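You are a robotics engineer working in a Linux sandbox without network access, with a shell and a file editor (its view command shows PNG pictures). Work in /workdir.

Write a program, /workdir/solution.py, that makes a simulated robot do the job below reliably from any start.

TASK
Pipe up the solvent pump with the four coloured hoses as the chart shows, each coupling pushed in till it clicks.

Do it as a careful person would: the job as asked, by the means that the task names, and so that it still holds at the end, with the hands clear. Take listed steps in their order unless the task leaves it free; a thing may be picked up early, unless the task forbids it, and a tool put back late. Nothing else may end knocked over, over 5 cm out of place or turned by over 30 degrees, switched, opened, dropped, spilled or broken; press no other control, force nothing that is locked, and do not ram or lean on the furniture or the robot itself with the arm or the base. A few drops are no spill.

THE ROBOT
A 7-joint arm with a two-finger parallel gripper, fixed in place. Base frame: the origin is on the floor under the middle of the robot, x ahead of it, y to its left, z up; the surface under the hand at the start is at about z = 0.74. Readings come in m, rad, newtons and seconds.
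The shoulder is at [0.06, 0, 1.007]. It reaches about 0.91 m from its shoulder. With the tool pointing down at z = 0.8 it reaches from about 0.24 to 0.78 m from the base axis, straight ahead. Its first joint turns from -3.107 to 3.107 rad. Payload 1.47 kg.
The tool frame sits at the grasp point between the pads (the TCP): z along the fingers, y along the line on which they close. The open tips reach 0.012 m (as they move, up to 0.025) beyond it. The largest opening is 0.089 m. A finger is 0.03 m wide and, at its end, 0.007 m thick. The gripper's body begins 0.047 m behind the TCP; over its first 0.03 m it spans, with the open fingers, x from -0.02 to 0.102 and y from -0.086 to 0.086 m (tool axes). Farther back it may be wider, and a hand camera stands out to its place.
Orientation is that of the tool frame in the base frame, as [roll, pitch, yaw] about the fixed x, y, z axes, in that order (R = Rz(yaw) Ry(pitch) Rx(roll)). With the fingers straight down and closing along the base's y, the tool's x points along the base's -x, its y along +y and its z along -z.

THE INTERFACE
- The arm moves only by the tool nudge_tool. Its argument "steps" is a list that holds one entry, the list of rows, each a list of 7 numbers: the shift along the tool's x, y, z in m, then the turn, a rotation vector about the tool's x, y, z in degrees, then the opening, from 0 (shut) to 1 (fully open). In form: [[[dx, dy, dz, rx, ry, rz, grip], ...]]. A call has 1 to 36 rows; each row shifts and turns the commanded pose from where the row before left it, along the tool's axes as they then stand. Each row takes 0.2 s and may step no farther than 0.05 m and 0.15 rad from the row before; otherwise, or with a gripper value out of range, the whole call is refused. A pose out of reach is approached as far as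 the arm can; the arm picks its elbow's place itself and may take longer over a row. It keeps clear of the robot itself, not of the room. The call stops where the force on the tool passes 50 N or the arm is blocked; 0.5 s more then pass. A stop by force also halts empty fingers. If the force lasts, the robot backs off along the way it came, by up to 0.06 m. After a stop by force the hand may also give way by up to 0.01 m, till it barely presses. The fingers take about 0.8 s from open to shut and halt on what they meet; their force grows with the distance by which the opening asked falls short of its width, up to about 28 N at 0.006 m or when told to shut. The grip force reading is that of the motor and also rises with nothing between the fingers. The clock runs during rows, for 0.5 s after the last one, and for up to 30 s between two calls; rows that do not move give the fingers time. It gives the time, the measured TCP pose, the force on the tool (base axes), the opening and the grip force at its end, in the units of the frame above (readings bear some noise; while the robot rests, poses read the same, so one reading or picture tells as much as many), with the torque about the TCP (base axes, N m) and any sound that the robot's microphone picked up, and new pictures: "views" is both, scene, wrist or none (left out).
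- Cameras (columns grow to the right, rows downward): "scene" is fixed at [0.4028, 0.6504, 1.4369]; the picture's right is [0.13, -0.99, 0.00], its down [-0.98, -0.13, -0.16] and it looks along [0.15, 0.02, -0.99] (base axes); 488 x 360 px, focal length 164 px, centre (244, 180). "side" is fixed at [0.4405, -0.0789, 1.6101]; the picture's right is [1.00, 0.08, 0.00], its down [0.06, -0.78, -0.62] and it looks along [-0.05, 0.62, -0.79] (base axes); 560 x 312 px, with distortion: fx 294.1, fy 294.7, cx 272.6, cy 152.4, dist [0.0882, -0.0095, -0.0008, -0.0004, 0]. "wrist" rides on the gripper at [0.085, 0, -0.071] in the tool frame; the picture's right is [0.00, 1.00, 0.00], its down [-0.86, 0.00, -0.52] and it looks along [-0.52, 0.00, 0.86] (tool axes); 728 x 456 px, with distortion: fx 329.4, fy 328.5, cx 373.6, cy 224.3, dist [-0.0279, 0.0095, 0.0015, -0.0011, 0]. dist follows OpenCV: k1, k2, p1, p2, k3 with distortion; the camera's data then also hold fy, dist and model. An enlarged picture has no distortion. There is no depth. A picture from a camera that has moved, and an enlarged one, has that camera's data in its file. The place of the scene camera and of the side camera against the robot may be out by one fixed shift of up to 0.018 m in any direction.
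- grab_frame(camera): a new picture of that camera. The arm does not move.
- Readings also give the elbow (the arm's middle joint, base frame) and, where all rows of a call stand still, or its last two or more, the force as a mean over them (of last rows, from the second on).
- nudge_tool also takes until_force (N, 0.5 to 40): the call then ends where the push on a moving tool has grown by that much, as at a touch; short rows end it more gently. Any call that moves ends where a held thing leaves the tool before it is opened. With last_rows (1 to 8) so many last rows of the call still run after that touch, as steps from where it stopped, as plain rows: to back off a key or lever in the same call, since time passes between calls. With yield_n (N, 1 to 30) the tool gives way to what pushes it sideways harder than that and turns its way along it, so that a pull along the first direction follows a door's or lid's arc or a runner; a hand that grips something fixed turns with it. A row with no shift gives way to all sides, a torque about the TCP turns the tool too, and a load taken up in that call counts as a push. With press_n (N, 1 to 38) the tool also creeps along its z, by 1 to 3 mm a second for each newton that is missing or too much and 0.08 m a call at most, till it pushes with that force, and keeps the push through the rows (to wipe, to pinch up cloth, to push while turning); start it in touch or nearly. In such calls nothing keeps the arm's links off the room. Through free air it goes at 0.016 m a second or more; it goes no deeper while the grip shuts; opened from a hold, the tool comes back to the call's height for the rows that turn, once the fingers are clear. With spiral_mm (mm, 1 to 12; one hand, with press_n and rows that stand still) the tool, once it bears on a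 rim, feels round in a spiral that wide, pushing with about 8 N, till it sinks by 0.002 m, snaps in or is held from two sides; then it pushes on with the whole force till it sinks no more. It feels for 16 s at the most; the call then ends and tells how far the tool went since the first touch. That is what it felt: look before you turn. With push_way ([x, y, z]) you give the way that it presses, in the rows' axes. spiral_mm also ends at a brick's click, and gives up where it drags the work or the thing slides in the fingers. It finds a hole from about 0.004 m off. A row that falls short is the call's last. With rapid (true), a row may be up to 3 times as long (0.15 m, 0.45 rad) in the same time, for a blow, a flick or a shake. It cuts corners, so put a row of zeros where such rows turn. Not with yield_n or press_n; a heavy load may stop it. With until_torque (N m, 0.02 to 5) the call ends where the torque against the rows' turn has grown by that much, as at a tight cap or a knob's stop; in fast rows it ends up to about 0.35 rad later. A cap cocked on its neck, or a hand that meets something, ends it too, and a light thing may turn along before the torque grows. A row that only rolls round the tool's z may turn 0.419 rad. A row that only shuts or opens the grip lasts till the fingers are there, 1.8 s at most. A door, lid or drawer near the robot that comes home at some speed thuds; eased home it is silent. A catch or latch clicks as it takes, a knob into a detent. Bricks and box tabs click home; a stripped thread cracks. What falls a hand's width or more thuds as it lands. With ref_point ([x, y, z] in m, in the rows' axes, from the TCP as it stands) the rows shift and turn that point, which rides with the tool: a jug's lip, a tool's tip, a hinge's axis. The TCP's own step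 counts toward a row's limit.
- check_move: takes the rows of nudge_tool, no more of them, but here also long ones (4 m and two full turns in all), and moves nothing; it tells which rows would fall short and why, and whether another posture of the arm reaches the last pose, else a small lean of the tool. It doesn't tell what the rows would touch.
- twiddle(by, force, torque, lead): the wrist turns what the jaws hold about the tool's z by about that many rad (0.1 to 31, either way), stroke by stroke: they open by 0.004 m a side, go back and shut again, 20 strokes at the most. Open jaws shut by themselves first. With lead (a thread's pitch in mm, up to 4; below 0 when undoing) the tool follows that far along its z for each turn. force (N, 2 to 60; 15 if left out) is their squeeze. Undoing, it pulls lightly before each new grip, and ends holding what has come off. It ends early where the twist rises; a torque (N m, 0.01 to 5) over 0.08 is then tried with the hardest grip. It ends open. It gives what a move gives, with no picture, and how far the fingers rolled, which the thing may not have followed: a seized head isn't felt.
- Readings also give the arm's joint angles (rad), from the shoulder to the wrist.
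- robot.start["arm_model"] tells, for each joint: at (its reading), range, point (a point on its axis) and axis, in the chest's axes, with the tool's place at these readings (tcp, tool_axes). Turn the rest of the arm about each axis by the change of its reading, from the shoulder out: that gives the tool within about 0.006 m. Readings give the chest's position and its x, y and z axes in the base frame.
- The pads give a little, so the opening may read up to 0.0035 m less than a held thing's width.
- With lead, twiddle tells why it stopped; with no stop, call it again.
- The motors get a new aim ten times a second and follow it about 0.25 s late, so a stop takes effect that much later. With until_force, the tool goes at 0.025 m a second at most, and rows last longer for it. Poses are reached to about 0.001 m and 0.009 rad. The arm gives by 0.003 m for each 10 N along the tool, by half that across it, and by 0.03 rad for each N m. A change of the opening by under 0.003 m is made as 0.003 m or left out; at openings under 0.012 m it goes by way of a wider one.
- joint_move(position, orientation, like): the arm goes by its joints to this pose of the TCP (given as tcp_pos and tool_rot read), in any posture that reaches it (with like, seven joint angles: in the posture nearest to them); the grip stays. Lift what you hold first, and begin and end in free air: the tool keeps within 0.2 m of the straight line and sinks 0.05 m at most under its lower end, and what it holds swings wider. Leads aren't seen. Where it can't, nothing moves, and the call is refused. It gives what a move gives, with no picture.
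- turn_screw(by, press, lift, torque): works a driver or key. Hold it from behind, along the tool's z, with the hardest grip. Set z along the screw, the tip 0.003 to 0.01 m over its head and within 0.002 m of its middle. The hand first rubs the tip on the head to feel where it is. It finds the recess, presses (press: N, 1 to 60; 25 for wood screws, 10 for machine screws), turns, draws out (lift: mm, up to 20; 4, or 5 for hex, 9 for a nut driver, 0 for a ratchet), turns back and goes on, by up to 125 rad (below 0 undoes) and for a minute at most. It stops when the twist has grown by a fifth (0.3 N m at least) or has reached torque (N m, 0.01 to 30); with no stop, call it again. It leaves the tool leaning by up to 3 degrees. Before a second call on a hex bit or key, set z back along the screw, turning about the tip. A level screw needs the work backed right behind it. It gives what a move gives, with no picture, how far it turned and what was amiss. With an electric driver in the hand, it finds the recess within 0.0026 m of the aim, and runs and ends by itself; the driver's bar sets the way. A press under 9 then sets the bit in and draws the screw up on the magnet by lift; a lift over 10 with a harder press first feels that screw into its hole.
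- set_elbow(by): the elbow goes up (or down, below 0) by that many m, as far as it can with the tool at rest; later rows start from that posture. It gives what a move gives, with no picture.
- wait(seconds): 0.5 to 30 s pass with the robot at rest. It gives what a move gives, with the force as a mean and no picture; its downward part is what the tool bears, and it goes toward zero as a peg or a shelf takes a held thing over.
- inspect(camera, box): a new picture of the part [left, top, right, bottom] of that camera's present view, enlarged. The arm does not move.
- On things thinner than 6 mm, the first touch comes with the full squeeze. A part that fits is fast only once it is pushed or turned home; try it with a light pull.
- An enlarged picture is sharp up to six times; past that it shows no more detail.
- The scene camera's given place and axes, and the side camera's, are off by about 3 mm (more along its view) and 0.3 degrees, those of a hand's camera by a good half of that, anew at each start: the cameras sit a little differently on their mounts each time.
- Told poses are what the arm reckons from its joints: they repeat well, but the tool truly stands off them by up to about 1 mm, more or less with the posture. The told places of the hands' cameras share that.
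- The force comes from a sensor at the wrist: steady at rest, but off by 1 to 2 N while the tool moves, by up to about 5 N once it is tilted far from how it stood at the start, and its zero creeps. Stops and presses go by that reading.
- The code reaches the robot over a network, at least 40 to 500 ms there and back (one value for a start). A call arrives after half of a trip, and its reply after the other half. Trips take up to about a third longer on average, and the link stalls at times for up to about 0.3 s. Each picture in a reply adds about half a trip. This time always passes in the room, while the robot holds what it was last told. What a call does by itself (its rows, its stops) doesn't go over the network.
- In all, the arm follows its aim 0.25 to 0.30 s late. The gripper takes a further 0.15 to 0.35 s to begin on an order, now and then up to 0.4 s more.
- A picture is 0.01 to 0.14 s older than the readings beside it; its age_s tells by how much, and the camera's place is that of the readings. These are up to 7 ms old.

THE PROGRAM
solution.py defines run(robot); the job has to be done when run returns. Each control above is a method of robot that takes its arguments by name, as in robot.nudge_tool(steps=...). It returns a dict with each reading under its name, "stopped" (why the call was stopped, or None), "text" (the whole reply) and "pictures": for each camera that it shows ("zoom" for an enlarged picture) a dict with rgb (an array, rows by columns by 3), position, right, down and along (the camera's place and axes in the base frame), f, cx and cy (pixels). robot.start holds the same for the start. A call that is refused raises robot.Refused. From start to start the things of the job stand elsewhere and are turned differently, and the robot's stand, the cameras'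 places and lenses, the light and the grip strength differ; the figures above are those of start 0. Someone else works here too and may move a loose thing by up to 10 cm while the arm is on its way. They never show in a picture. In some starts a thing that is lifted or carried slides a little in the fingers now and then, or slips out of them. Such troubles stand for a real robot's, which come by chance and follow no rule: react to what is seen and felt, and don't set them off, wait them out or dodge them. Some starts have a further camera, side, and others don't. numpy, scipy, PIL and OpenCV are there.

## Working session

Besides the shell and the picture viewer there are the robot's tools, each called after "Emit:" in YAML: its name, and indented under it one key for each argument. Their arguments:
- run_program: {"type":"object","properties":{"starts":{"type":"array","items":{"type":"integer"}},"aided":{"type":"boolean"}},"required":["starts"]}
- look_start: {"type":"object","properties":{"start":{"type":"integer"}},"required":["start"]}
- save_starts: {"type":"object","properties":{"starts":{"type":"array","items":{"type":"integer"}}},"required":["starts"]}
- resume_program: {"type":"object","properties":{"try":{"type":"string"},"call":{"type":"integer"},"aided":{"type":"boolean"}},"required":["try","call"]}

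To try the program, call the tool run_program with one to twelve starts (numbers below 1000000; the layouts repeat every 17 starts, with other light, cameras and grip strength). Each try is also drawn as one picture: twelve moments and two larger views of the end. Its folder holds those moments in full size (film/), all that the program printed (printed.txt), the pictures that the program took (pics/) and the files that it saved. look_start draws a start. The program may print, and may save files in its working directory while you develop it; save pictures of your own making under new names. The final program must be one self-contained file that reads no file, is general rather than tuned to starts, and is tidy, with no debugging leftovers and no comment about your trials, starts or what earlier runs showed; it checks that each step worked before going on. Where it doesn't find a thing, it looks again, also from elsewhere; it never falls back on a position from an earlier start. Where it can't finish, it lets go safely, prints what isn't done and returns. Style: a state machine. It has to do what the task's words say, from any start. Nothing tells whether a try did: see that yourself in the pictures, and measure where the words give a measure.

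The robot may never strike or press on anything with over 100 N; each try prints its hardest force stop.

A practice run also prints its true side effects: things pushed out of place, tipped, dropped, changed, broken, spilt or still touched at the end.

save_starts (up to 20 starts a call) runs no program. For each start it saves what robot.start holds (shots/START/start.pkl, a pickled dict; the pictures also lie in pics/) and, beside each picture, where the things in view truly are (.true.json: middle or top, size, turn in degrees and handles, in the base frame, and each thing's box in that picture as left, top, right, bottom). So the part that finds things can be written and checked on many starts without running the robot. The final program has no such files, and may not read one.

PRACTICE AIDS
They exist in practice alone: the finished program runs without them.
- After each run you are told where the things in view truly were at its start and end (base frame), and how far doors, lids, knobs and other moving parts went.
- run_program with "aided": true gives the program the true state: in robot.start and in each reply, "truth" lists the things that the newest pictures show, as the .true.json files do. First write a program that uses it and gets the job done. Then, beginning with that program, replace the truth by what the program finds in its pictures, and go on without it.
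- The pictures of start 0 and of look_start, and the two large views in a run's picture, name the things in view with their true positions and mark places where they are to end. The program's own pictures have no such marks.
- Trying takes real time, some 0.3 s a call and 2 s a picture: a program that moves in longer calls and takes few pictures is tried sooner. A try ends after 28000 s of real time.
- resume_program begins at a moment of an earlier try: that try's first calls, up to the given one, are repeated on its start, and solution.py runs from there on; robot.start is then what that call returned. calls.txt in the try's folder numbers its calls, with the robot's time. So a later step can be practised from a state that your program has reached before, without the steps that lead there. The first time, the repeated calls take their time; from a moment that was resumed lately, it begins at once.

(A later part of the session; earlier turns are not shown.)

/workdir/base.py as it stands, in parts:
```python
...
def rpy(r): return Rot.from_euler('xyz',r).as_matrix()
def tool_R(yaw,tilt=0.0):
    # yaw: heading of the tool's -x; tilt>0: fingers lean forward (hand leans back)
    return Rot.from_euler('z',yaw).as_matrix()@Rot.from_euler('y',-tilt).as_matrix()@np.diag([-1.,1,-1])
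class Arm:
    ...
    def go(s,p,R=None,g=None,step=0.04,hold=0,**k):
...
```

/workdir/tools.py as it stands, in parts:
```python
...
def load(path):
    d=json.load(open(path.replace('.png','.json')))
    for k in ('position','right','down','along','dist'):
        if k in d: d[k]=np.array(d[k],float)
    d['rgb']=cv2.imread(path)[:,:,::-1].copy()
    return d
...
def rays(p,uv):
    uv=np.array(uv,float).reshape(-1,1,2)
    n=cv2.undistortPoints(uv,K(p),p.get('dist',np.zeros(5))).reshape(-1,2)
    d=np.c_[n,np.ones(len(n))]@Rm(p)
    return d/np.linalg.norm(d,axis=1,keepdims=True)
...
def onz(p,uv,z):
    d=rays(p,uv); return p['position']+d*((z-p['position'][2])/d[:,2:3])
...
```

View /workdir/v/a.png

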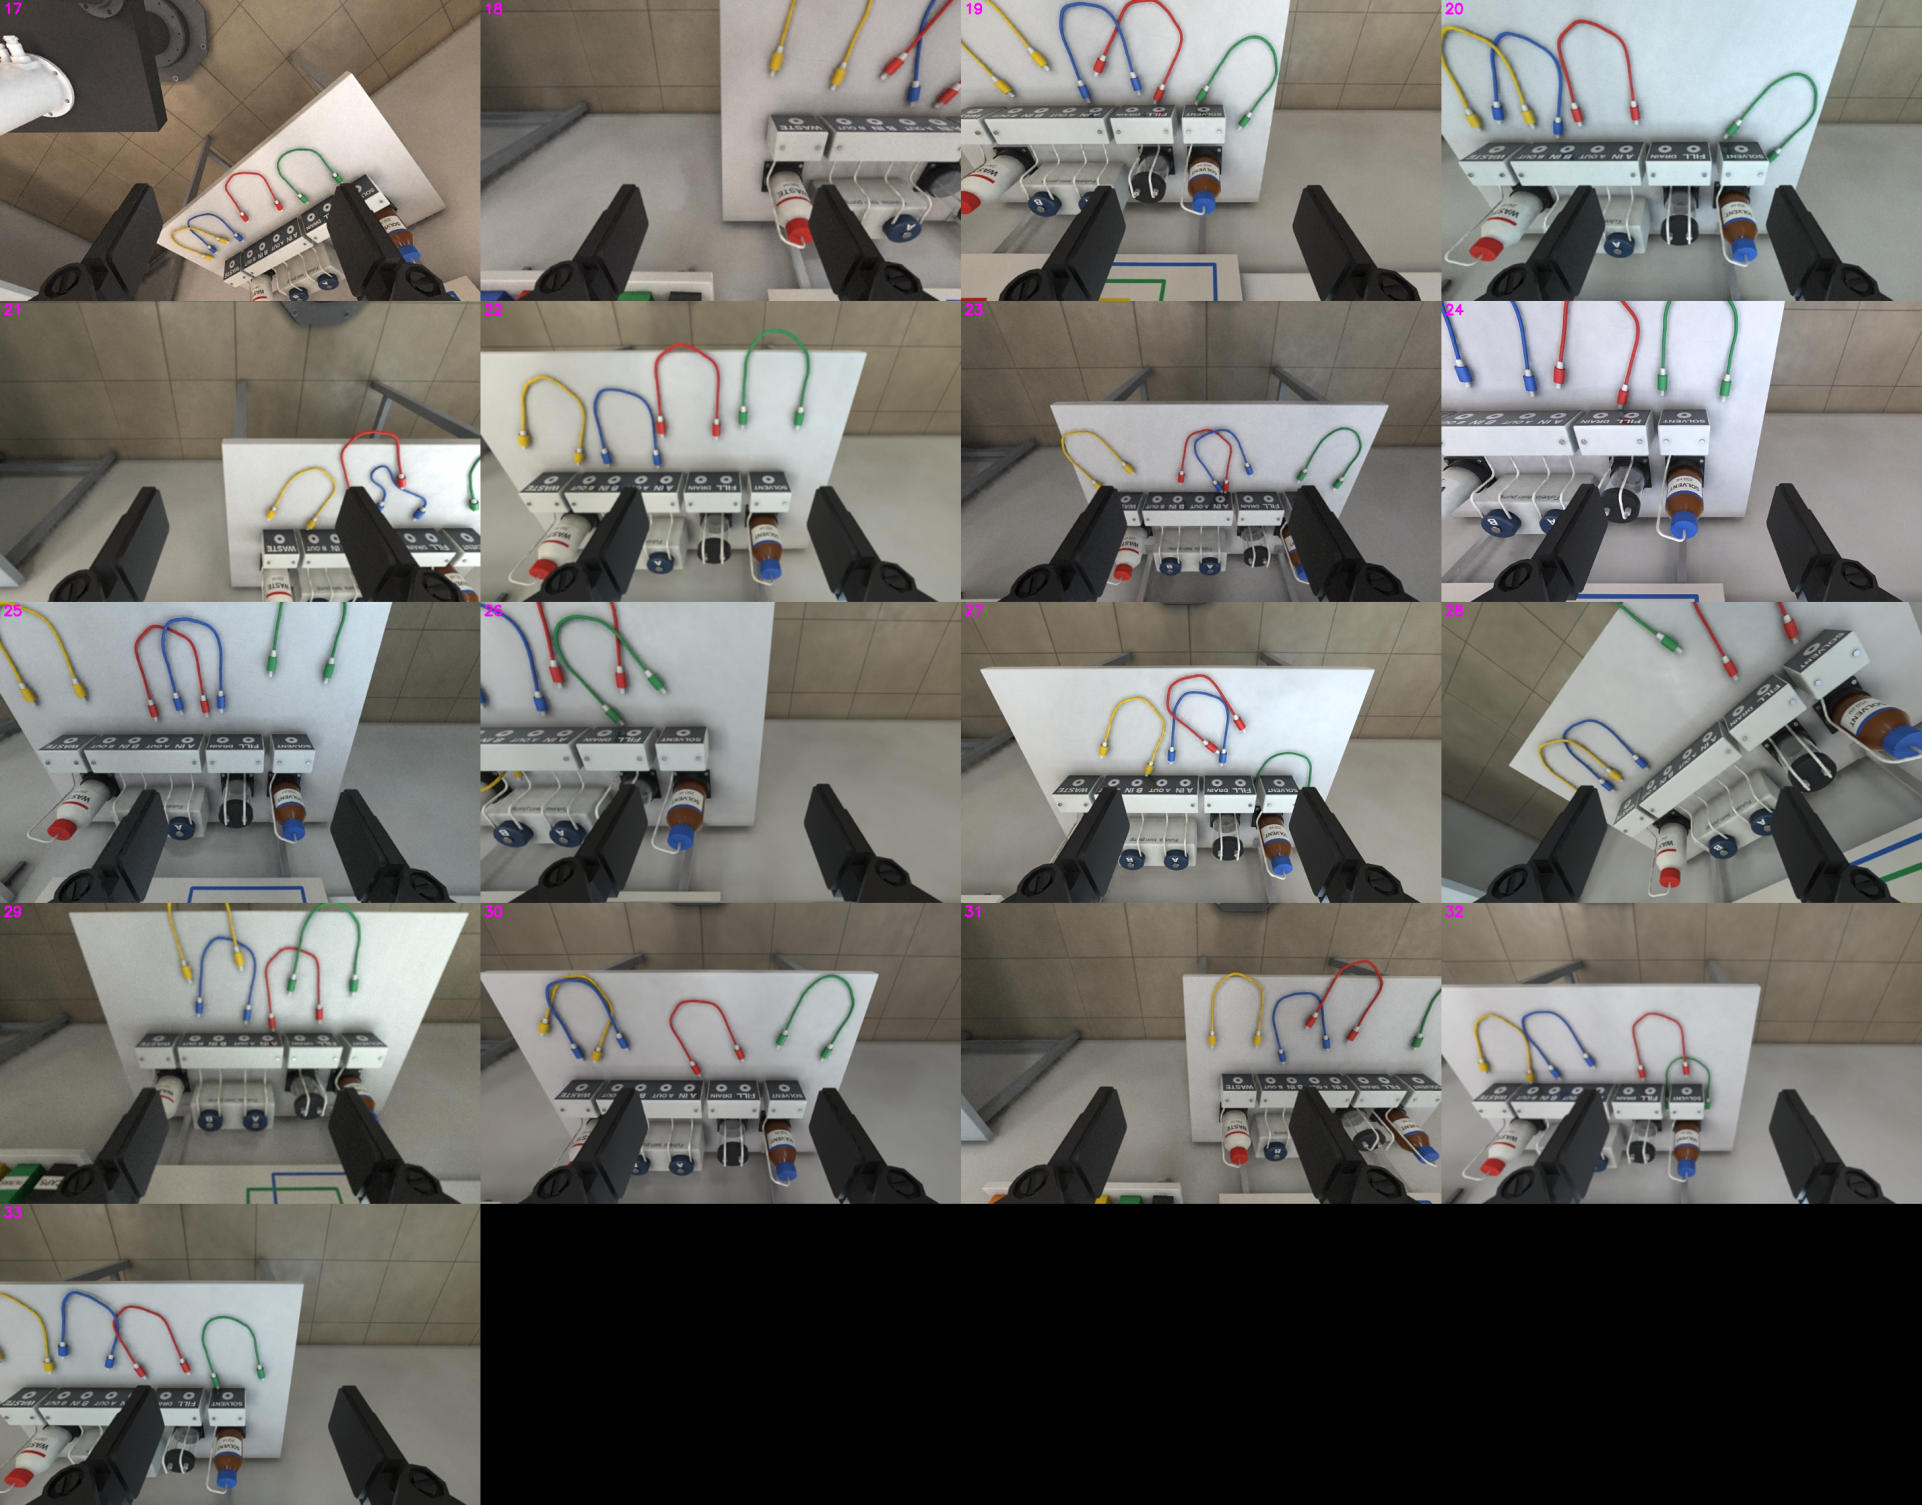

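```bash
cd /workdir; mkdir -p parts; cat > ringdev.py <<'E'
from tools import *
PORTS=0.2235-np.array([0,0.084,0.136,0.2075,0.2595,0.315,0.367,0.447])
ZP=0.770
def rings(p):
    g=cv2.GaussianBlur(p['rgb'].mean(2).astype(np.float32),(0,0),0.6)
    g=cv2.resize(g,None,fx=2,fy=2,interpolation=cv2.INTER_CUBIC)
    out=[]
    for t in np.geomspace(30,230,22):
        cs,h=cv2.findContours((g>t).astype(np.uint8),cv2.RETR_CCOMP,cv2.CHAIN_APPROX_NONE)
        for i,c in enumerate(cs):
            if h[0,i,3]>=0 or h[0,i,2]<0 or not 30<len(c)<900: continue
            k=h[0,i,2]; holes=[]
            while k>=0: holes.append(cs[k]); k=h[0,k,0]
            hole=max(holes,key=cv2.contourArea)
            A=cv2.contourArea(c); a=cv2.contourArea(hole)
            (u,v),(w1,w2),ang=cv2.fitEllipse(c)
            if not (0.93<A/(np.pi*w1*w2/4+1e-9)<1.05 and 0.015<a/A<0.33): continue
            if np.hypot(*(hole.reshape(-1,2).mean(0)-(u,v)))>0.12*max(w1,w2): continue
            uv=np.array([u,v])/2-0.25
            if rays(p,uv)[0,2]>-0.1: continue
            X=onz(p,uv,ZP)[0]
            depth=(X-p['position'])@p['along']
            size=max(w1,w2)/2*depth/p['f']
            if 0.016<size<0.036: out.append(X[:2])
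    pts=[]
    for X in out:
        for q in pts:
            if np.linalg.norm(q[0]-X)<0.008: q.append(X);break
        else: pts.append([X])
    return np.array([np.median(q,0) for q in pts]).reshape(-1,2)
def fitrow(P):
    best=[]
    for i in range(len(P)):
        for j in range(len(P)):
            d=P[i]-P[j]; L=np.linalg.norm(d)
            if i==j: continue
            l=d/L; n=np.array([l[1],-l[0]])
            if n@P[i]<0.2: continue
            for a in range(8):
                for b in range(a+1,8):
                    if abs(PORTS[a]-PORTS[b]-L)>0.004+0.01*L: continue
                    o=(P[i]+P[j])/2-l*(PORTS[a]+PORTS[b])/2
                    D=np.linalg.norm(P[:,None]-(o+PORTS[:,None]*l)[None],axis=2).min(0)
                    best.append((np.clip(1-(D/0.006)**2,0,1).sum(),o,np.arctan2(n[1],n[0]),D))
    best.sort(key=lambda b:-b[0])
    if not best: return None
    sec=[b[0] for b in best if np.linalg.norm(b[1]-best[0][1])>0.02]
    return best[0],max(sec,default=0)
if __name__=='__main__':
  for s0 in range(17):
    for s in (s0,s0+17):
        p=load(f'shots/{s}/pics/000_wrist.png')
        P=rings(p); r=fitrow(P)
        if r is None: print(s,len(P));continue
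        b,sec=r
        print(s,len(P),round(b[0],1),round(sec,1),b[1].round(3),np.degrees(b[2]).round(1),(b[3]*1000).round(1).clip(0,99))
E
python3 ringdev.py
```

```text
0 8 7.8 3.7 [0.466 0.522] 44.7 [0.8 1.6 1.4 0.3 0.2 0.3 0.5 1.4]
17 7 6.9 3.7 [0.467 0.52 ] 45.0 [83.5  0.8  0.4  0.7  0.4  0.2  0.7  1. ]
1 9 7.7 3.7 [0.503 0.191] -0.1 [3.4 0.  0.3 0.  0.3 0.5 0.5 0.4]
18 5 5.0 2.8 [0.5   0.189] -0.1 [99.  99.  70.7  0.8  0.2  0.2  0.2  0.3]
2 8 7.9 3.8 [ 0.549 -0.01 ] -0.1 [1.7 0.5 0.8 0.5 0.8 0.1 0.1 0.7]
19 9 6.9 3.8 [ 0.548 -0.011] 0.3 [4.9 0.6 0.3 0.4 0.6 1.3 1.8 3. ]
3 6 5.8 2.5 [0.547 0.191] 0.1 [ 0.3  1.8  1.4  0.2  0.2 55.7 78.2  1.8]
20 8 7.8 3.7 [0.55  0.188] 0.1 [2.6 0.5 0.5 0.1 0.1 0.2 0.4 0.3]
4 8 6.9 3.7 [ 0.651 -0.012] 0.1 [4.6 1.1 0.4 0.4 0.3 1.1 2.3 2.9]
21 6 5.8 2.4 [ 0.646 -0.01 ] 0.2 [ 1.9  0.4  0.1 71.4 57.   1.5  0.5  0.1]
5 9 7.8 3.8 [0.597 0.086] 0.2 [0.4 1.5 1.3 0.  0.2 0.4 0.6 1.3]
22 8 7.8 3.8 [0.597 0.091] 0.2 [0.5 1.4 1.1 0.2 0.4 0.6 0.4 1.1]
6 6 5.7 2.7 [ 0.701 -0.006] -0.5 [ 1.4  1.5  1.5 70.  55.6  0.1  0.7  1.5]
23 7 7.0 3.7 [ 0.697 -0.011] 0.1 [84.6  0.6  0.4  0.4  0.3  0.1  0.1  0.3]
7 8 6.7 3.7 [0.497 0.04 ] -0.4 [6.4 1.9 0.9 0.7 0.1 0.7 1.2 1.7]
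24 7 6.9 3.7 [0.5   0.038] 0.1 [ 1.9  0.5  0.7  0.1  0.2  0.3  0.2 79.8]
8 9 7.7 3.6 [0.6   0.085] -0.3 [3.1 0.1 0.3 0.  0.  0.6 0.8 0.7]
25 8 7.7 3.7 [0.6  0.09] 0.0 [2.9 0.1 0.2 0.2 0.1 0.5 1.  1.1]
9 8 6.6 3.6 [ 0.497 -0.011] -0.0 [ 3.4 51.9  0.1  0.1  0.4  0.5  0.6  0.7]
26 7 5.9 3.6 [ 0.499 -0.011] 0.1 [ 1.   0.9  1.   0.2  0.1  0.2 52.  99. ]
10 8 7.7 3.7 [0.6   0.041] 0.1 [0.2 2.  1.5 0.2 0.6 0.5 0.9 2. ]
27 8 7.9 3.7 [0.598 0.04 ] 0.1 [1.6 1.  0.9 0.  0.1 0.1 0.  0.2]
11 7 6.0 3.6 [0.501 0.274] 44.7 [99.  52.1  0.1  0.3  0.1  0.2  1.   0.3]
28 8 7.6 3.7 [0.502 0.277] 45.0 [3.4 0.1 0.3 0.1 0.1 0.7 1.1 1.6]
12 9 7.8 3.7 [0.55  0.088] 0.1 [2.  0.9 1.  0.4 0.1 0.2 0.1 0.4]
29 7 6.7 3.7 [0.55  0.093] 0.2 [ 3.1 52.7  0.7  0.5  0.2  0.3  0.3  0.2]
13 8 7.7 3.7 [0.603 0.038] 0.1 [2.9 0.  0.2 0.2 0.  0.4 0.5 0.9]
30 8 7.9 3.8 [0.598 0.041] -0.1 [1.8 0.9 0.8 0.2 0.  0.5 0.4 0.2]
14 9 7.6 3.7 [0.6   0.137] -0.0 [3.6 0.1 0.1 0.1 0.3 0.7 0.9 0.9]
31 8 7.5 3.7 [0.599 0.141] -0.1 [3.7 0.3 0.  0.  0.2 0.8 1.3 1.5]
15 6 6.0 3.6 [0.654 0.139] -0.0 [99.  51.8  0.2  0.2  0.2  0.2  0.6  0.9]
32 7 6.9 3.8 [0.649 0.14 ] -0.1 [ 1.5  1.   0.8 52.1  0.1  0.1  0.7  0.4]
16 8 7.5 3.7 [0.65 0.09] 0.0 [3.8 0.1 0.2 0.2 0.1 0.7 1.2 1.6]
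33 7 6.6 3.6 [0.648 0.087] -0.1 [ 3.4  0.1  0.2 52.1  0.1  0.6  1.   1.1]
```

```bash
cd /workdir; cat base.py > solution.py; cat >> solution.py <<'E'
def brief(tag,r,a=None):
    print(tag,r['time'],r['tcp_pos'],np.round(np.degrees(Rot.from_matrix(rpy(r['tool_rot']).T@a.R).as_rotvec()),1),r['joint angles'],r['elbow'],r.get("joints allow a turn about the tool's z of"),r['stopped'])
def run(robot):
    a=Arm(robot)
    for p in [(0.42,0.0,0.86),(0.55,0,0.86),(0.66,-0.1,0.95)]:
        r=a.go((p[0],0.15,0.96),tool_R(-0.3))
        r=a.go(p,tool_R(-0.5)); brief('at',r,a)
        for y in (60,):
            c=robot.check_move(steps=[[[0,0,0,0,0,-y,1]]]); print(c['text']); print(c.keys())
        for y in range(-10,81,15):
            r=a.go(p,tool_R(np.radians(y))); brief(y,r,a)
            if r['stopped']: print(r['text']); break
        r=a.go(p,tool_R(-0.5)); brief('back',r,a)
E
```

```text
(no output)
```

Emit:
run_program:
  starts: [6]
  aided: true

```text
start 6: the program ran to its end; ended at 49 s after 33 calls; force stops 0; side effects: none; picture: runs/008_start6/film.png
truly, at the start (base frame, m): green hose middle [0.569, 0.282, 0.743]; green coupling middle [0.67, 0.309, 0.747], turned -105.0 degrees; green coupling middle [0.643, 0.208, 0.747], turned -105.0 degrees; red hose middle [0.573, -0.025, 0.743]; red coupling middle [0.676, 0.019, 0.747], turned -93.0 degrees; red coupling middle [0.648, -0.093, 0.747], turned -99.0 degrees; blue hose middle [0.571, -0.006, 0.745]; blue coupling middle [0.624, 0.074, 0.747], turned -68.0 degrees; blue coupling middle [0.677, 0.0, 0.747], turned -60.0 degrees; yellow hose middle [0.572, -0.313, 0.743]; yellow coupling middle [0.62, -0.22, 0.747], turned -57.0 degrees; yellow coupling middle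 [0.676, -0.307, 0.747], turned -57.0 degrees
truly, at the end (base frame, m): green hose middle [0.569, 0.282, 0.743]; green coupling middle [0.67, 0.309, 0.747], turned -105.0 degrees; green coupling middle [0.643, 0.208, 0.747], turned -105.0 degrees; red hose middle [0.573, -0.025, 0.743]; red coupling middle [0.676, 0.019, 0.747], turned -93.0 degrees; red coupling middle [0.648, -0.093, 0.747], turned -99.0 degrees; blue hose middle [0.571, -0.006, 0.745]; blue coupling middle [0.624, 0.074, 0.747], turned -68.0 degrees; blue coupling middle [0.677, 0.0, 0.747], turned -60.0 degrees; yellow hose middle [0.572, -0.313, 0.743]; yellow coupling middle [0.62, -0.22, 0.747], turned -57.0 degrees; yellow coupling middle [0.676, -0.307, 0.747], turned -57.0 degrees; spares carton middle [0.925, -0.41, 0.975], turned -93.0 degrees
2, 0.8618] [ -0.3  -0.1 -25.6] [1.82, -1.539, -1.325, 2.044, -1.431, 1.778, -2.042] [0.1819, -0.2709, 1.0289] [5.76, -0.873] None
20 22.4 [0.535, -0.0518, 0.8616] [ -0.3  -0.1 -25.4] [1.824, -1.552, -1.319, 2.044, -1.44, 1.789, -2.306] [0.183, -0.271, 1.0259] [5.411, -0.698] None
35 23.8 [0.535, -0.0521, 0.8617] [ -0.3  -0.2 -25.5] [1.827, -1.562, -1.314, 2.044, -1.447, 1.799, -2.564] [0.183, -0.2698, 1.0231] [6.283, -0.349] None
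50 25.0 [0.5353, -0.0522, 0.8616] [ -0.2  -0.2 -25.7] [1.829, -1.571, -1.309, 2.042, -1.454, 1.808, -2.822] [0.184, -0.2701, 1.0207] [5.934, -0.175] None
65 26.8 [0.5339, -0.0506, 0.8619] [  0.1  -0.7 -26.3] [1.911, -1.791, -1.175, 2.039, -1.6, 2.032, -3.06] [0.2031, -0.257, 0.9631] [6.109, 0.0] None
80 27.6 [0.5339, -0.0509, 0.8618] [  0.2  -0.7 -41.4] [1.911, -1.791, -1.175, 2.039, -1.6, 2.032, -3.058] [0.2031, -0.257, 0.9631] [6.109, 0.0] None
back 31.3 [0.5341, -0.0509, 0.8614] [ -0.7   0.2 -41.6] [1.855, -1.634, -1.272, 2.04, -1.494, 1.878, -1.162] [0.19, -0.2681, 1.004] [4.189, -1.745] None
at 35.9 [0.5514, -0.1968, 0.9536] [ -0.6   0.1 -41.3] [1.796, -1.51, -1.122, 1.705, -1.445, 2.014, -1.522] [0.1709, -0.273, 1.0481] [5.061, -1.396] None
every row is in reach
dict_keys(['stopped', 'text', 'every row is in reach', 'truth', 'pictures'])
-10 38.1 [0.5515, -0.1982, 0.9534] [ -0.6   0.1 -41.5] [1.798, -1.522, -1.112, 1.707, -1.459, 2.025, -1.845] [0.1709, -0.2729, 1.0439] [4.887, -1.047] None
5 39.3 [0.5515, -0.198, 0.9533] [ -0.6   0.1 -41.1] [1.794, -1.518, -1.115, 1.71, -1.456, 2.018, -2.114] [0.17, -0.2741, 1.0449] [5.236, -0.873] None
20 40.5 [0.5511, -0.198, 0.9531] [ -0.5  -0.3 -41.3] [1.803, -1.531, -1.105, 1.705, -1.466, 2.033, -2.37] [0.1729, -0.2729, 1.0421] [5.411, -0.524] None
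35 41.8 [0.551, -0.198, 0.9536] [ -0.4  -0.3 -41.2] [1.805, -1.541, -1.094, 1.709, -1.477, 2.042, -2.632] [0.1729, -0.273, 1.0399] [5.76, -0.349] None
50 43.0 [0.5511, -0.1979, 0.9538] [  0.   -0.4 -41.3] [1.805, -1.536, -1.1, 1.702, -1.466, 2.039, -2.896] [0.173, -0.2729, 1.0409] [5.934, 0.0] None
65 44.2 [0.5494, -0.199, 0.951] [ -0.   -0.5 -46.9] [1.819, -1.581, -1.066, 1.712, -1.508, 2.079, -3.056] [0.176, -0.2731, 1.029] [6.109, 0.0] None
80 45.1 [0.5495, -0.1991, 0.9511] [  0.   -0.5 -61.9] [1.819, -1.581, -1.066, 1.712, -1.508, 2.079, -3.056] [0.1758, -0.273, 1.03] [6.109, 0.0] None
back 48.7 [0.5499, -0.199, 0.9515] [ -0.5   0.2 -61.6] [1.803, -1.546, -1.096, 1.709, -1.477, 2.046, -1.168] [0.173, -0.274, 1.0382] [4.189, -1.745] None
```

```bash
cd /workdir; cut -c1-400 runs/007_start6/printed.txt | grep -v chest
```

```text
cut: runs/007_start6/printed.txt: No such file or directory
```

```bash
cd /workdir; cut -c1-400 runs/008_start6/printed.txt | grep -v chest | head -20
```

```text
at 3.1 [0.4191, -0.0, 0.8599] [-0.2 -0.1  0.1] [0.688, -0.255, -0.693, 2.585, -0.236, 0.773, -2.463] [0.0541, -0.0479, 1.301] [5.76, -1.222] None
every row is in reach
dict_keys(['stopped', 'text', 'every row is in reach', 'truth', 'pictures'])
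-10 4.4 [0.4191, -0.0, 0.8595] [ 0.   0.  -0.1] [0.73, -0.265, -0.738, 2.587, -0.257, 0.77, -2.77] [0.0541, -0.053, 1.2999] [5.934, -0.873] None
5 5.7 [0.4191, 0.0002, 0.8603] [-0.   0.   0.1] [0.805, -0.288, -0.812, 2.585, -0.298, 0.78, -3.002] [0.054, -0.0611, 1.2978] [6.283, -0.524] None
20 6.9 [0.4194, 0.0003, 0.8599] [-0.1 -0.1  0. ] [1.147, -0.463, -1.145, 2.562, -0.565, 0.867, -3.056] [0.0579, -0.1211, 1.279] [6.283, -0.349] None
35 8.2 [0.4193, -0.0002, 0.8596] [0.1 0.1 0.1] [1.37, -0.82, -1.312, 2.52, -0.909, 1.105, -3.063] [0.0689, -0.2111, 1.2169] [6.283, 0.0] None
50 9.4 [0.42, 0.0002, 0.8602] [0.  0.3 0.1] [1.606, -1.56, -1.265, 2.463, -1.323, 1.747, -3.065] [0.12, -0.2909, 1.0259] [6.283, 0.0] None
65 10.5 [0.4182, 0.0025, 0.8607] [  0.2  -0.2 -11.1] [1.813, -2.021, -1.1, 2.445, -1.522, 2.211, -3.058] [0.171, -0.255, 0.901] [6.109, 0.0] None
80 11.4 [0.4176, 0.003, 0.8618] [  0.3  -0.3 -25.6] [1.817, -2.016, -1.098, 2.445, -1.517, 2.211, -3.061] [0.1722, -0.255, 0.9019] [6.109, 0.0] None
back 15.1 [0.4184, 0.0036, 0.8613] [ -0.5   0.  -25.5] [1.634, -1.578, -1.255, 2.457, -1.326, 1.782, -1.222] [0.1281, -0.2891, 1.0209] [5.061, -1.745] None
at 18.6 [0.5347, -0.0527, 0.861] [ -0.3   0.2 -25.5] [1.812, -1.511, -1.342, 2.046, -1.414, 1.751, -1.461] [0.1788, -0.271, 1.0359] [4.538, -1.571] None
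every row is in reach
dict_keys(['stopped', 'text', 'every row is in reach', 'truth', 'pictures'])
-10 19.9 [0.5348, -0.0522, 0.8618] [ -0.3   0.  -25.8] [1.817, -1.525, -1.333, 2.044, -1.422, 1.765, -1.778] [0.1811, -0.2711, 1.0329] [4.887, -1.222] None
5 21.2 [0.5348, -0.052, 0.8618] [ -0.3  -0.1 -25.6] [1.82, -1.539, -1.325, 2.044, -1.431, 1.778, -2.042] [0.1819, -0.2709, 1.0289] [5.76, -0.873] None
20 22.4 [0.535, -0.0518, 0.8616] [ -0.3  -0.1 -25.4] [1.824, -1.552, -1.319, 2.044, -1.44, 1.789, -2.306] [0.183, -0.271, 1.0259] [5.411, -0.698] None
35 23.8 [0.535, -0.0521, 0.8617] [ -0.3  -0.2 -25.5] [1.827, -1.562, -1.314, 2.044, -1.447, 1.799, -2.564] [0.183, -0.2698, 1.0231] [6.283, -0.349] None
50 25.0 [0.5353, -0.0522, 0.8616] [ -0.2  -0.2 -25.7] [1.829, -1.571, -1.309, 2.042, -1.454, 1.808, -2.822] [0.184, -0.2701, 1.0207] [5.934, -0.175] None
65 26.8 [0.5339, -0.0506, 0.8619] [  0.1  -0.7 -26.3] [1.911, -1.791, -1.175, 2.039, -1.6, 2.032, -3.06] [0.2031, -0.257, 0.9631] [6.109, 0.0] None
```

```bash
cd /workdir; cat > parts/p0_head.py <<'E'
"""Pipe up the solvent pump with four coloured hoses, as its chart shows.

The wrist camera finds the row of ports and the loose couplings. Each coupling is
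taken by its sleeve, measured in the fingers, set into its port, pushed until it
snaps and tried with a light pull. A state machine (class Job) runs these steps.

Lengths are in metres, angles in radians, forces in newtons.
"""
import cv2
import numpy as np
from scipy.optimize import least_squares
from scipy.spatial.transform import Rotation

UP = np.array([0.0, 0.0, 1.0])


def heading_vector(heading, pitch=0.0):
    """Unit vector with that compass heading, rising by pitch."""
    return np.array([np.cos(heading) * np.cos(pitch), np.sin(heading) * np.cos(pitch), np.sin(pitch)])


def wrap(angle):
    return (angle + np.pi) % (2 * np.pi) - np.pi


def turn(vector):
    return Rotation.from_rotvec(vector).as_matrix()


def turn_between(start, end):
    """Rotation vector, in base axes, that takes one orientation to another."""
    return Rotation.from_matrix(end @ start.T).as_rotvec()


def hand(heading, tilt=0.0):
    """Tool axes with the fingers down and the camera trailing; tilt swings the fingertips ahead."""
    return turn(heading * UP) @ turn([0.0, -tilt, 0.0]) @ np.diag([-1.0, 1.0, -1.0])

E
cat > parts/p3_arm.py <<'E'

# ---------------------------------------------------------------------------- the arm

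FULL_OPENING = 0.0887


class Kinematics:
    """The arm's chain, for choosing a posture that keeps every joint off its limits."""

    def __init__(self, start):
        model = start["arm_model"]
        chest, axes = np.array(start["chest position"]), np.array(start["chest axes"])
        self.zero = np.array(model["at"])
        self.low, self.high = np.array(model["range"]).T
        self.points = chest + np.array(model["point"]) @ axes
        self.axes = np.array(model["axis"]) @ axes
        self.axes /= np.linalg.norm(self.axes, axis=1, keepdims=True)
        self.tcp = chest + np.array(model["tcp"]) @ axes
        self.tool = Rotation.from_matrix((np.array(model["tool_axes"]) @ axes).T).as_matrix()

    def forward(self, joints):
        """The tool's position and axes, and the Jacobian."""
        turns = Rotation.from_rotvec(self.axes * (joints - self.zero)[:, None]).as_matrix()
        rot, shift, points, axes = np.eye(3), np.zeros(3), [], []
        for point, axis, own in zip(self.points, self.axes, turns):
            points.append(rot @ point + shift)
            axes.append(rot @ axis)
            rot = rot @ own
            shift = points[-1] - rot @ point
        position, axes = rot @ self.tcp + shift, np.array(axes)
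        return position, rot @ self.tool, np.vstack([np.cross(axes, position - np.array(points)).T, axes.T])

    def solve(self, joints, position, rot, rounds=30):
        """Joint angles near the given ones that reach the pose, limits aside; None if out of reach."""
        joints = joints.copy()
        for _ in range(rounds):
            at, axes, jacobian = self.forward(joints)
            error = np.r_[position - at, turn_between(axes, rot)]
            if np.abs(error).max() < 5e-4:
                return joints
            step = jacobian.T @ np.linalg.solve(jacobian @ jacobian.T + 1e-4 * np.eye(6), error)
            joints += step * min(1.0, 0.4 / np.abs(step).max())
        return None

    def margin(self, joints, poses):
        """The least distance from a joint limit while the tool goes through the poses."""
        least = np.minimum(joints - self.low, self.high - joints).min()
        for (p0, r0), (p1, r1) in zip(poses, poses[1:]):
            swing = turn_between(r0, r1)
            count = int(max(np.linalg.norm(p1 - p0) / 0.08, np.linalg.norm(swing) / 0.5)) + 1
            for share in np.arange(1, count + 1) / count:
                joints = self.solve(joints, p0 + share * (p1 - p0), turn(share * swing) @ r0, 12)
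                if joints is None:
                    return -np.inf
                least = min(least, np.minimum(joints - self.low, self.high - joints).min())
        return least

    def postures(self, position, rot):
        """Postures that reach the pose, from the elbow upright to the elbow swung out."""
        bearing = np.arctan2(position[1], position[0] - self.points[0][0])
        for lean, swing in [(0.2, 0.0), (0.4, 0.7), (0.7, 1.0), (1.0, 1.2), (1.3, 1.3)]:
            for side in (1, -1) if swing else (1,):
                seed = np.array([bearing + side * swing, lean, -side * swing * 1.4, 2.0, side * lean * swing, 0.9, 0.0])
                seed[6] = wrap(np.dot(turn_between(self.forward(seed)[1], rot), rot[:, 2]))
                joints = self.solve(seed, position, rot)
                if joints is not None:
                    joints[6] = wrap(joints[6])
                    yield joints

    def best_posture(self, poses, present=None):
        """(margin, joints) for going through the poses; the present posture is kept if it has room."""
        best = (-np.inf, None)
        if present is not None:
            best = (self.margin(present, poses), present)
        for joints in self.postures(*poses[0]):
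            if best[0] > 0.2:
                break
            margin = self.margin(joints, poses)
            if margin > best[0]:
                best = (margin, joints)
        return best


class Arm:
    """Moves the tool to poses in the base frame and keeps the latest readings."""

    def __init__(self, robot):
        self.robot = robot
        self.chain = Kinematics(robot.start)
        self.heard = ""
        self.take(robot.start)
        self.aim, self.aim_rot = self.position, self.rot
        self.grip = min(1.0, self.opening / FULL_OPENING)

    def take(self, reply):
        self.reply = reply
        self.position = np.array(reply["tcp_pos"], float)
        self.rot = Rotation.from_euler("xyz", reply["tool_rot"]).as_matrix()
        self.force = np.array(reply.get("mean force", reply["wrist_force"]), float)
        self.opening = float(reply["opening"])
        self.joints = np.array(reply["joint angles"], float)
        self.heard += str(reply.get("heard") or "")

    def move(self, *poses, opening=None, step=0.04, rest=0, loaded=False, **options):
        """Go in straight lines through the poses (position, axes). True if the last one was reached.

        With loaded, the tool is expected to give way, and its aim is not reset to where it stands.
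        """
        if opening is not None:
            self.grip = float(np.clip(opening / FULL_OPENING, 0.0, 1.0))
        rows, position, rot = [], self.aim, self.aim_rot
        for goal, goal_rot in poses:
            swing = turn_between(rot, goal_rot)
            count = int(max(np.linalg.norm(goal - position) / step, np.linalg.norm(swing) / 0.13)) + 1
            for _ in range(count):
                rows.append([*(rot.T @ (goal - position) / count), *np.degrees(rot.T @ swing / count), self.grip])
                rot = turn(swing / count) @ rot
            position, rot = np.array(goal, float), goal_rot
        rows += [[0.0] * 6 + [self.grip]] * rest
        for first in range(0, len(rows), 36):
            self.take(self.robot.nudge_tool(steps=[np.array(rows[first:first + 36]).tolist()], **options))
            if self.reply["stopped"]:
                break
        self.aim, self.aim_rot = position, rot
        astray = (np.linalg.norm(self.position - position) > 0.003
                  or np.linalg.norm(turn_between(self.rot, rot)) > 0.025)
        if self.reply["stopped"] or (astray and not loaded):
            self.aim, self.aim_rot = self.position, self.rot
            return False
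        return True

    def set_opening(self, opening, loaded=False):
        self.move(opening=opening, rest=3, loaded=loaded)

    def change_posture(self, joints):
        """Go by the joints to that posture, in steps short enough for the tool's way to be known."""
        start = self.joints
        count = int(np.abs(joints - start)[:6].max() / 1.2) + 1
        for share in np.arange(1, count + 1) / count:
            like = start + share * (joints - start)
            position, rot, _ = self.chain.forward(like)
            try:
                self.take(self.robot.joint_move(position=position.tolist(), like=like.tolist(),
                                                orientation=Rotation.from_matrix(rot).as_euler("xyz").tolist()))
            except self.robot.Refused:
                return False
            self.aim, self.aim_rot = self.position, self.rot
            if self.reply["stopped"]:
                return False
        return True

E
cat > kin_t.py <<'E'
exec(open('parts/p0_head.py').read()); exec(open('parts/p3_arm.py').read())
import pickle,time
d=pickle.load(open('shots/1/start.pkl','rb'))
k=Kinematics(d)
np.set_printoptions(precision=2,suppress=True,linewidth=150)
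for s in (0,2,11):
    e=pickle.load(open(f'shots/{s}/start.pkl','rb')); print(k.forward(np.array(e['joint angles']))[0]*1000-np.array(e['tcp_pos'])*1000)
for p in [(0.4,0,0.95),(0.47,0,0.79),(0.6,0.1,0.79),(0.7,0.25,0.79),(0.63,0.36,0.79),(0.3,0.2,1.0)]:
    print(p)
    for q in k.postures(np.array(p),hand(0)): print('  ',q)
t=time.time()
for (g,h,p) in [((0.45,-0.2),0.5,(0.48,0.41)),((0.45,0.3),-0.6,(0.48,-0.23)),((0.6,0.0),0.6,(0.63,0.36)),((0.676,-0.307),0.6,(0.68,0.1))]:
    P=[(np.array([*g,0.95]),hand(h)),(np.array([*g,0.766]),hand(h)),(np.array([*g,0.84]),hand(h)),(np.array([*p,0.79]),hand(0))]
    print(k.best_posture(P),time.time()-t)
E
python3 kin_t.py
```

```text
[-0.3  -0.25 -0.25]
[-0.05 -0.44  0.13]
[0.13 0.   0.11]
(0.4, 0, 0.95)
   [ 0.   -0.43 -0.    2.5  -0.    1.06 -3.14]
   [ 0.89 -0.62 -0.79  2.48 -0.46  1.17 -2.74]
   [-0.89 -0.62  0.79  2.48  0.46  1.17  2.74]
   [ 2.01  0.79 -2.19  2.46  0.65  1.29  2.57]
   [-2.01  0.79  2.19  2.46 -0.65  1.29 -2.57]
   [ 1.81  1.02 -2.11  2.43  0.83  1.46  2.41]
   [-1.81  1.02  2.11  2.43 -0.83  1.46 -2.41]
   [ 1.71  1.16 -2.09  2.42  0.92  1.58  2.33]
   [-1.71  1.16  2.09  2.42 -0.92  1.58 -2.33]
(0.47, 0, 0.79)
   [ 0.    0.13 -0.    2.47 -0.    0.54  3.14]
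   [ 0.97  0.24 -0.94  2.46  0.35  0.57  2.88]
   [-0.97  0.23  0.94  2.46 -0.35  0.57 -2.88]
   [ 1.35  0.6  -1.33  2.4   0.88  0.79  2.51]
   [-1.35  0.6   1.33  2.4  -0.88  0.79 -2.51]
   [ 1.43  0.99 -1.48  2.36  1.19  1.11  2.33]
   [-1.43  0.99  1.48  2.36 -1.19  1.11 -2.33]
   [ 1.44  1.21 -1.55  2.35  1.33  1.31  2.27]
   [-1.44  1.22  1.55  2.35 -1.33  1.31 -2.27]
(0.6, 0.1, 0.79)
   [ 0.18  0.5   0.    1.91 -0.    0.73 -2.96]
   [ 0.83  0.64 -0.72  1.88  0.56  0.83  2.96]
   [-0.46  0.64  0.72  1.88 -0.56  0.83 -2.59]
   [ 1.06  0.84 -1.04  1.85  0.88  0.99  2.77]
   [-0.7   0.84  1.04  1.85 -0.88  0.99 -2.41]
   [ 1.18  1.09 -1.28  1.82  1.14  1.2   2.66]
   [-0.82  1.09  1.28  1.82 -1.14  1.2  -2.29]
   [ 1.22  1.26 -1.42  1.81  1.3   1.35  2.61]
   [-0.86  1.26  1.42  1.81 -1.29  1.35 -2.24]
(0.7, 0.25, 0.79)
   [ 0.37  0.97  0.    1.08 -0.    1.09 -2.77]
   [ 0.71  1.08 -0.63  1.06  0.6   1.18 -3.02]
   [ 0.04  1.08  0.63  1.06 -0.6   1.18 -2.52]
   [ 0.8   1.16 -0.86  1.04  0.82  1.26 -3.1 ]
   [-0.06  1.16  0.86  1.04 -0.82  1.26 -2.44]
   [ 0.88  1.27 -1.11  1.02  1.07  1.36  3.12]
   [-0.13  1.27  1.11  1.02 -1.06  1.36 -2.38]
   [ 0.91  1.38 -1.32  1.01  1.27  1.46  3.09]
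   [-0.17  1.37  1.31  1.01 -1.26  1.46 -2.34]
(0.63, 0.36, 0.79)
   [ 0.56  0.91  0.    1.19 -0.    1.04 -2.58]
   [ 0.94  1.02 -0.64  1.17  0.6   1.13 -2.85]
   [ 0.19  1.02  0.64  1.17 -0.6   1.13 -2.3 ]
   [ 1.05  1.12 -0.88  1.15  0.83  1.22 -2.94]
   [ 0.08  1.12  0.88  1.15 -0.83  1.22 -2.22]
   [ 1.13  1.24 -1.12  1.13  1.07  1.34 -3.01]
   [ 0.    1.24  1.12  1.13 -1.07  1.33 -2.15]
   [ 1.17  1.36 -1.33  1.12  1.27  1.45 -3.05]
   [-0.04  1.35  1.31  1.12 -1.26  1.44 -2.11]
(0.3, 0.2, 1.0)
   [ 0.69 -0.57  0.    2.46 -0.    1.25 -2.45]
   [ 1.53 -0.74 -0.65  2.44 -0.43  1.36 -2.02]
   [-0.14 -0.74  0.65  2.44  0.43  1.36 -2.87]
   [ 2.76  0.89 -2.35  2.42  0.59  1.46 -3.03]
   [-1.37  0.89  2.35  2.42 -0.59  1.46 -1.86]
   [ 2.57  1.05 -2.28  2.4   0.72  1.59  3.11]
   [-1.19  1.04  2.28  2.4  -0.71  1.58 -1.73]
   [ 2.45  1.17 -2.26  2.38  0.8   1.69  3.02]
   [-1.07  1.17  2.26  2.38 -0.8   1.69 -1.63]
(np.float64(-0.1814627023324138), array([ 0.94,  1.08, -1.87,  2.1 ,  1.  ,  1.56,  1.41])) 0.12896227836608887
(np.float64(0.21497697771067514), array([-0.62,  0.9 ,  1.68,  1.92, -0.9 ,  1.44, -1.25])) 0.23205852508544922
(np.float64(-0.031881183197566276), array([-1.08,  1.08,  1.67,  1.7 , -1.07,  1.6 , -3.09])) 0.3302779197692871
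(np.float64(0.23732892367188274), array([-0.16,  1.07, -0.95,  0.67,  0.8 ,  1.63,  1.85])) 0.3837912082672119
```

```bash
cd /workdir; (cat parts/p0_head.py parts/p3_arm.py; sed -n '/^def K/,/^def ortho/p' tools.py | head -n -1; sed -n '/^PORTS/,/^if __name/p' ringdev.py | head -n -1; cat <<'E'
import pickle
def run(robot):
    a=Arm(robot)
    (sc,o,yaw,D),_=fitrow(rings(robot.start['pictures']['wrist']))
    n=heading_vector(yaw); l=heading_vector(yaw+np.pi/2); O=np.r_[o,0]
    log=[]
    def go(dn,dl,z,h=0,t=0):
        p=O+dn*n+dl*l+z*UP; R=hand(yaw+h,t)
        m=a.chain.margin(a.joints,[(a.position,a.rot),(p,R)])
        if m<0.05:
            ph=O-0.14*n+dl*l*0.7+max(z,0.98)*UP
            a.move((a.aim*[1,1,0]+UP*ph[2],a.aim_rot))
            m,q=a.chain.best_posture([(ph,hand(yaw+h)),(p,R)])
            ok=a.change_posture(q); print('posture',m,q.round(2),a.joints,ok,a.position,ph)
        ok=a.move((p,R),views='wrist'); print(dn,dl,z,ok,a.joints,a.reply['time'])
        log.append((a.reply['pictures']['wrist'],a.reply.get('truth'),a.position,a.rot))
    go(-0.12,0.15,1.0)
    robot.inspect(camera='wrist',box=[180,250,580,400])
    go(-0.12,0.0,1.0,0,0.8)
    go(-0.12,-0.15,1.0)
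    go(0.0,-0.15,0.98,0,-0.3)
    robot.inspect(camera='wrist',box=[200,100,520,300])
    go(-0.02,0.18,0.98,0,-0.2)
    robot.inspect(camera='wrist',box=[200,100,520,300])
    go(-0.08,0.2,0.85)
    go(-0.08,0.0,0.85)
    go(-0.08,-0.2,0.85)
    pickle.dump((O,yaw,log),open('log.pkl','wb'))
E
) > solution.py
```

```text
(no output)
```

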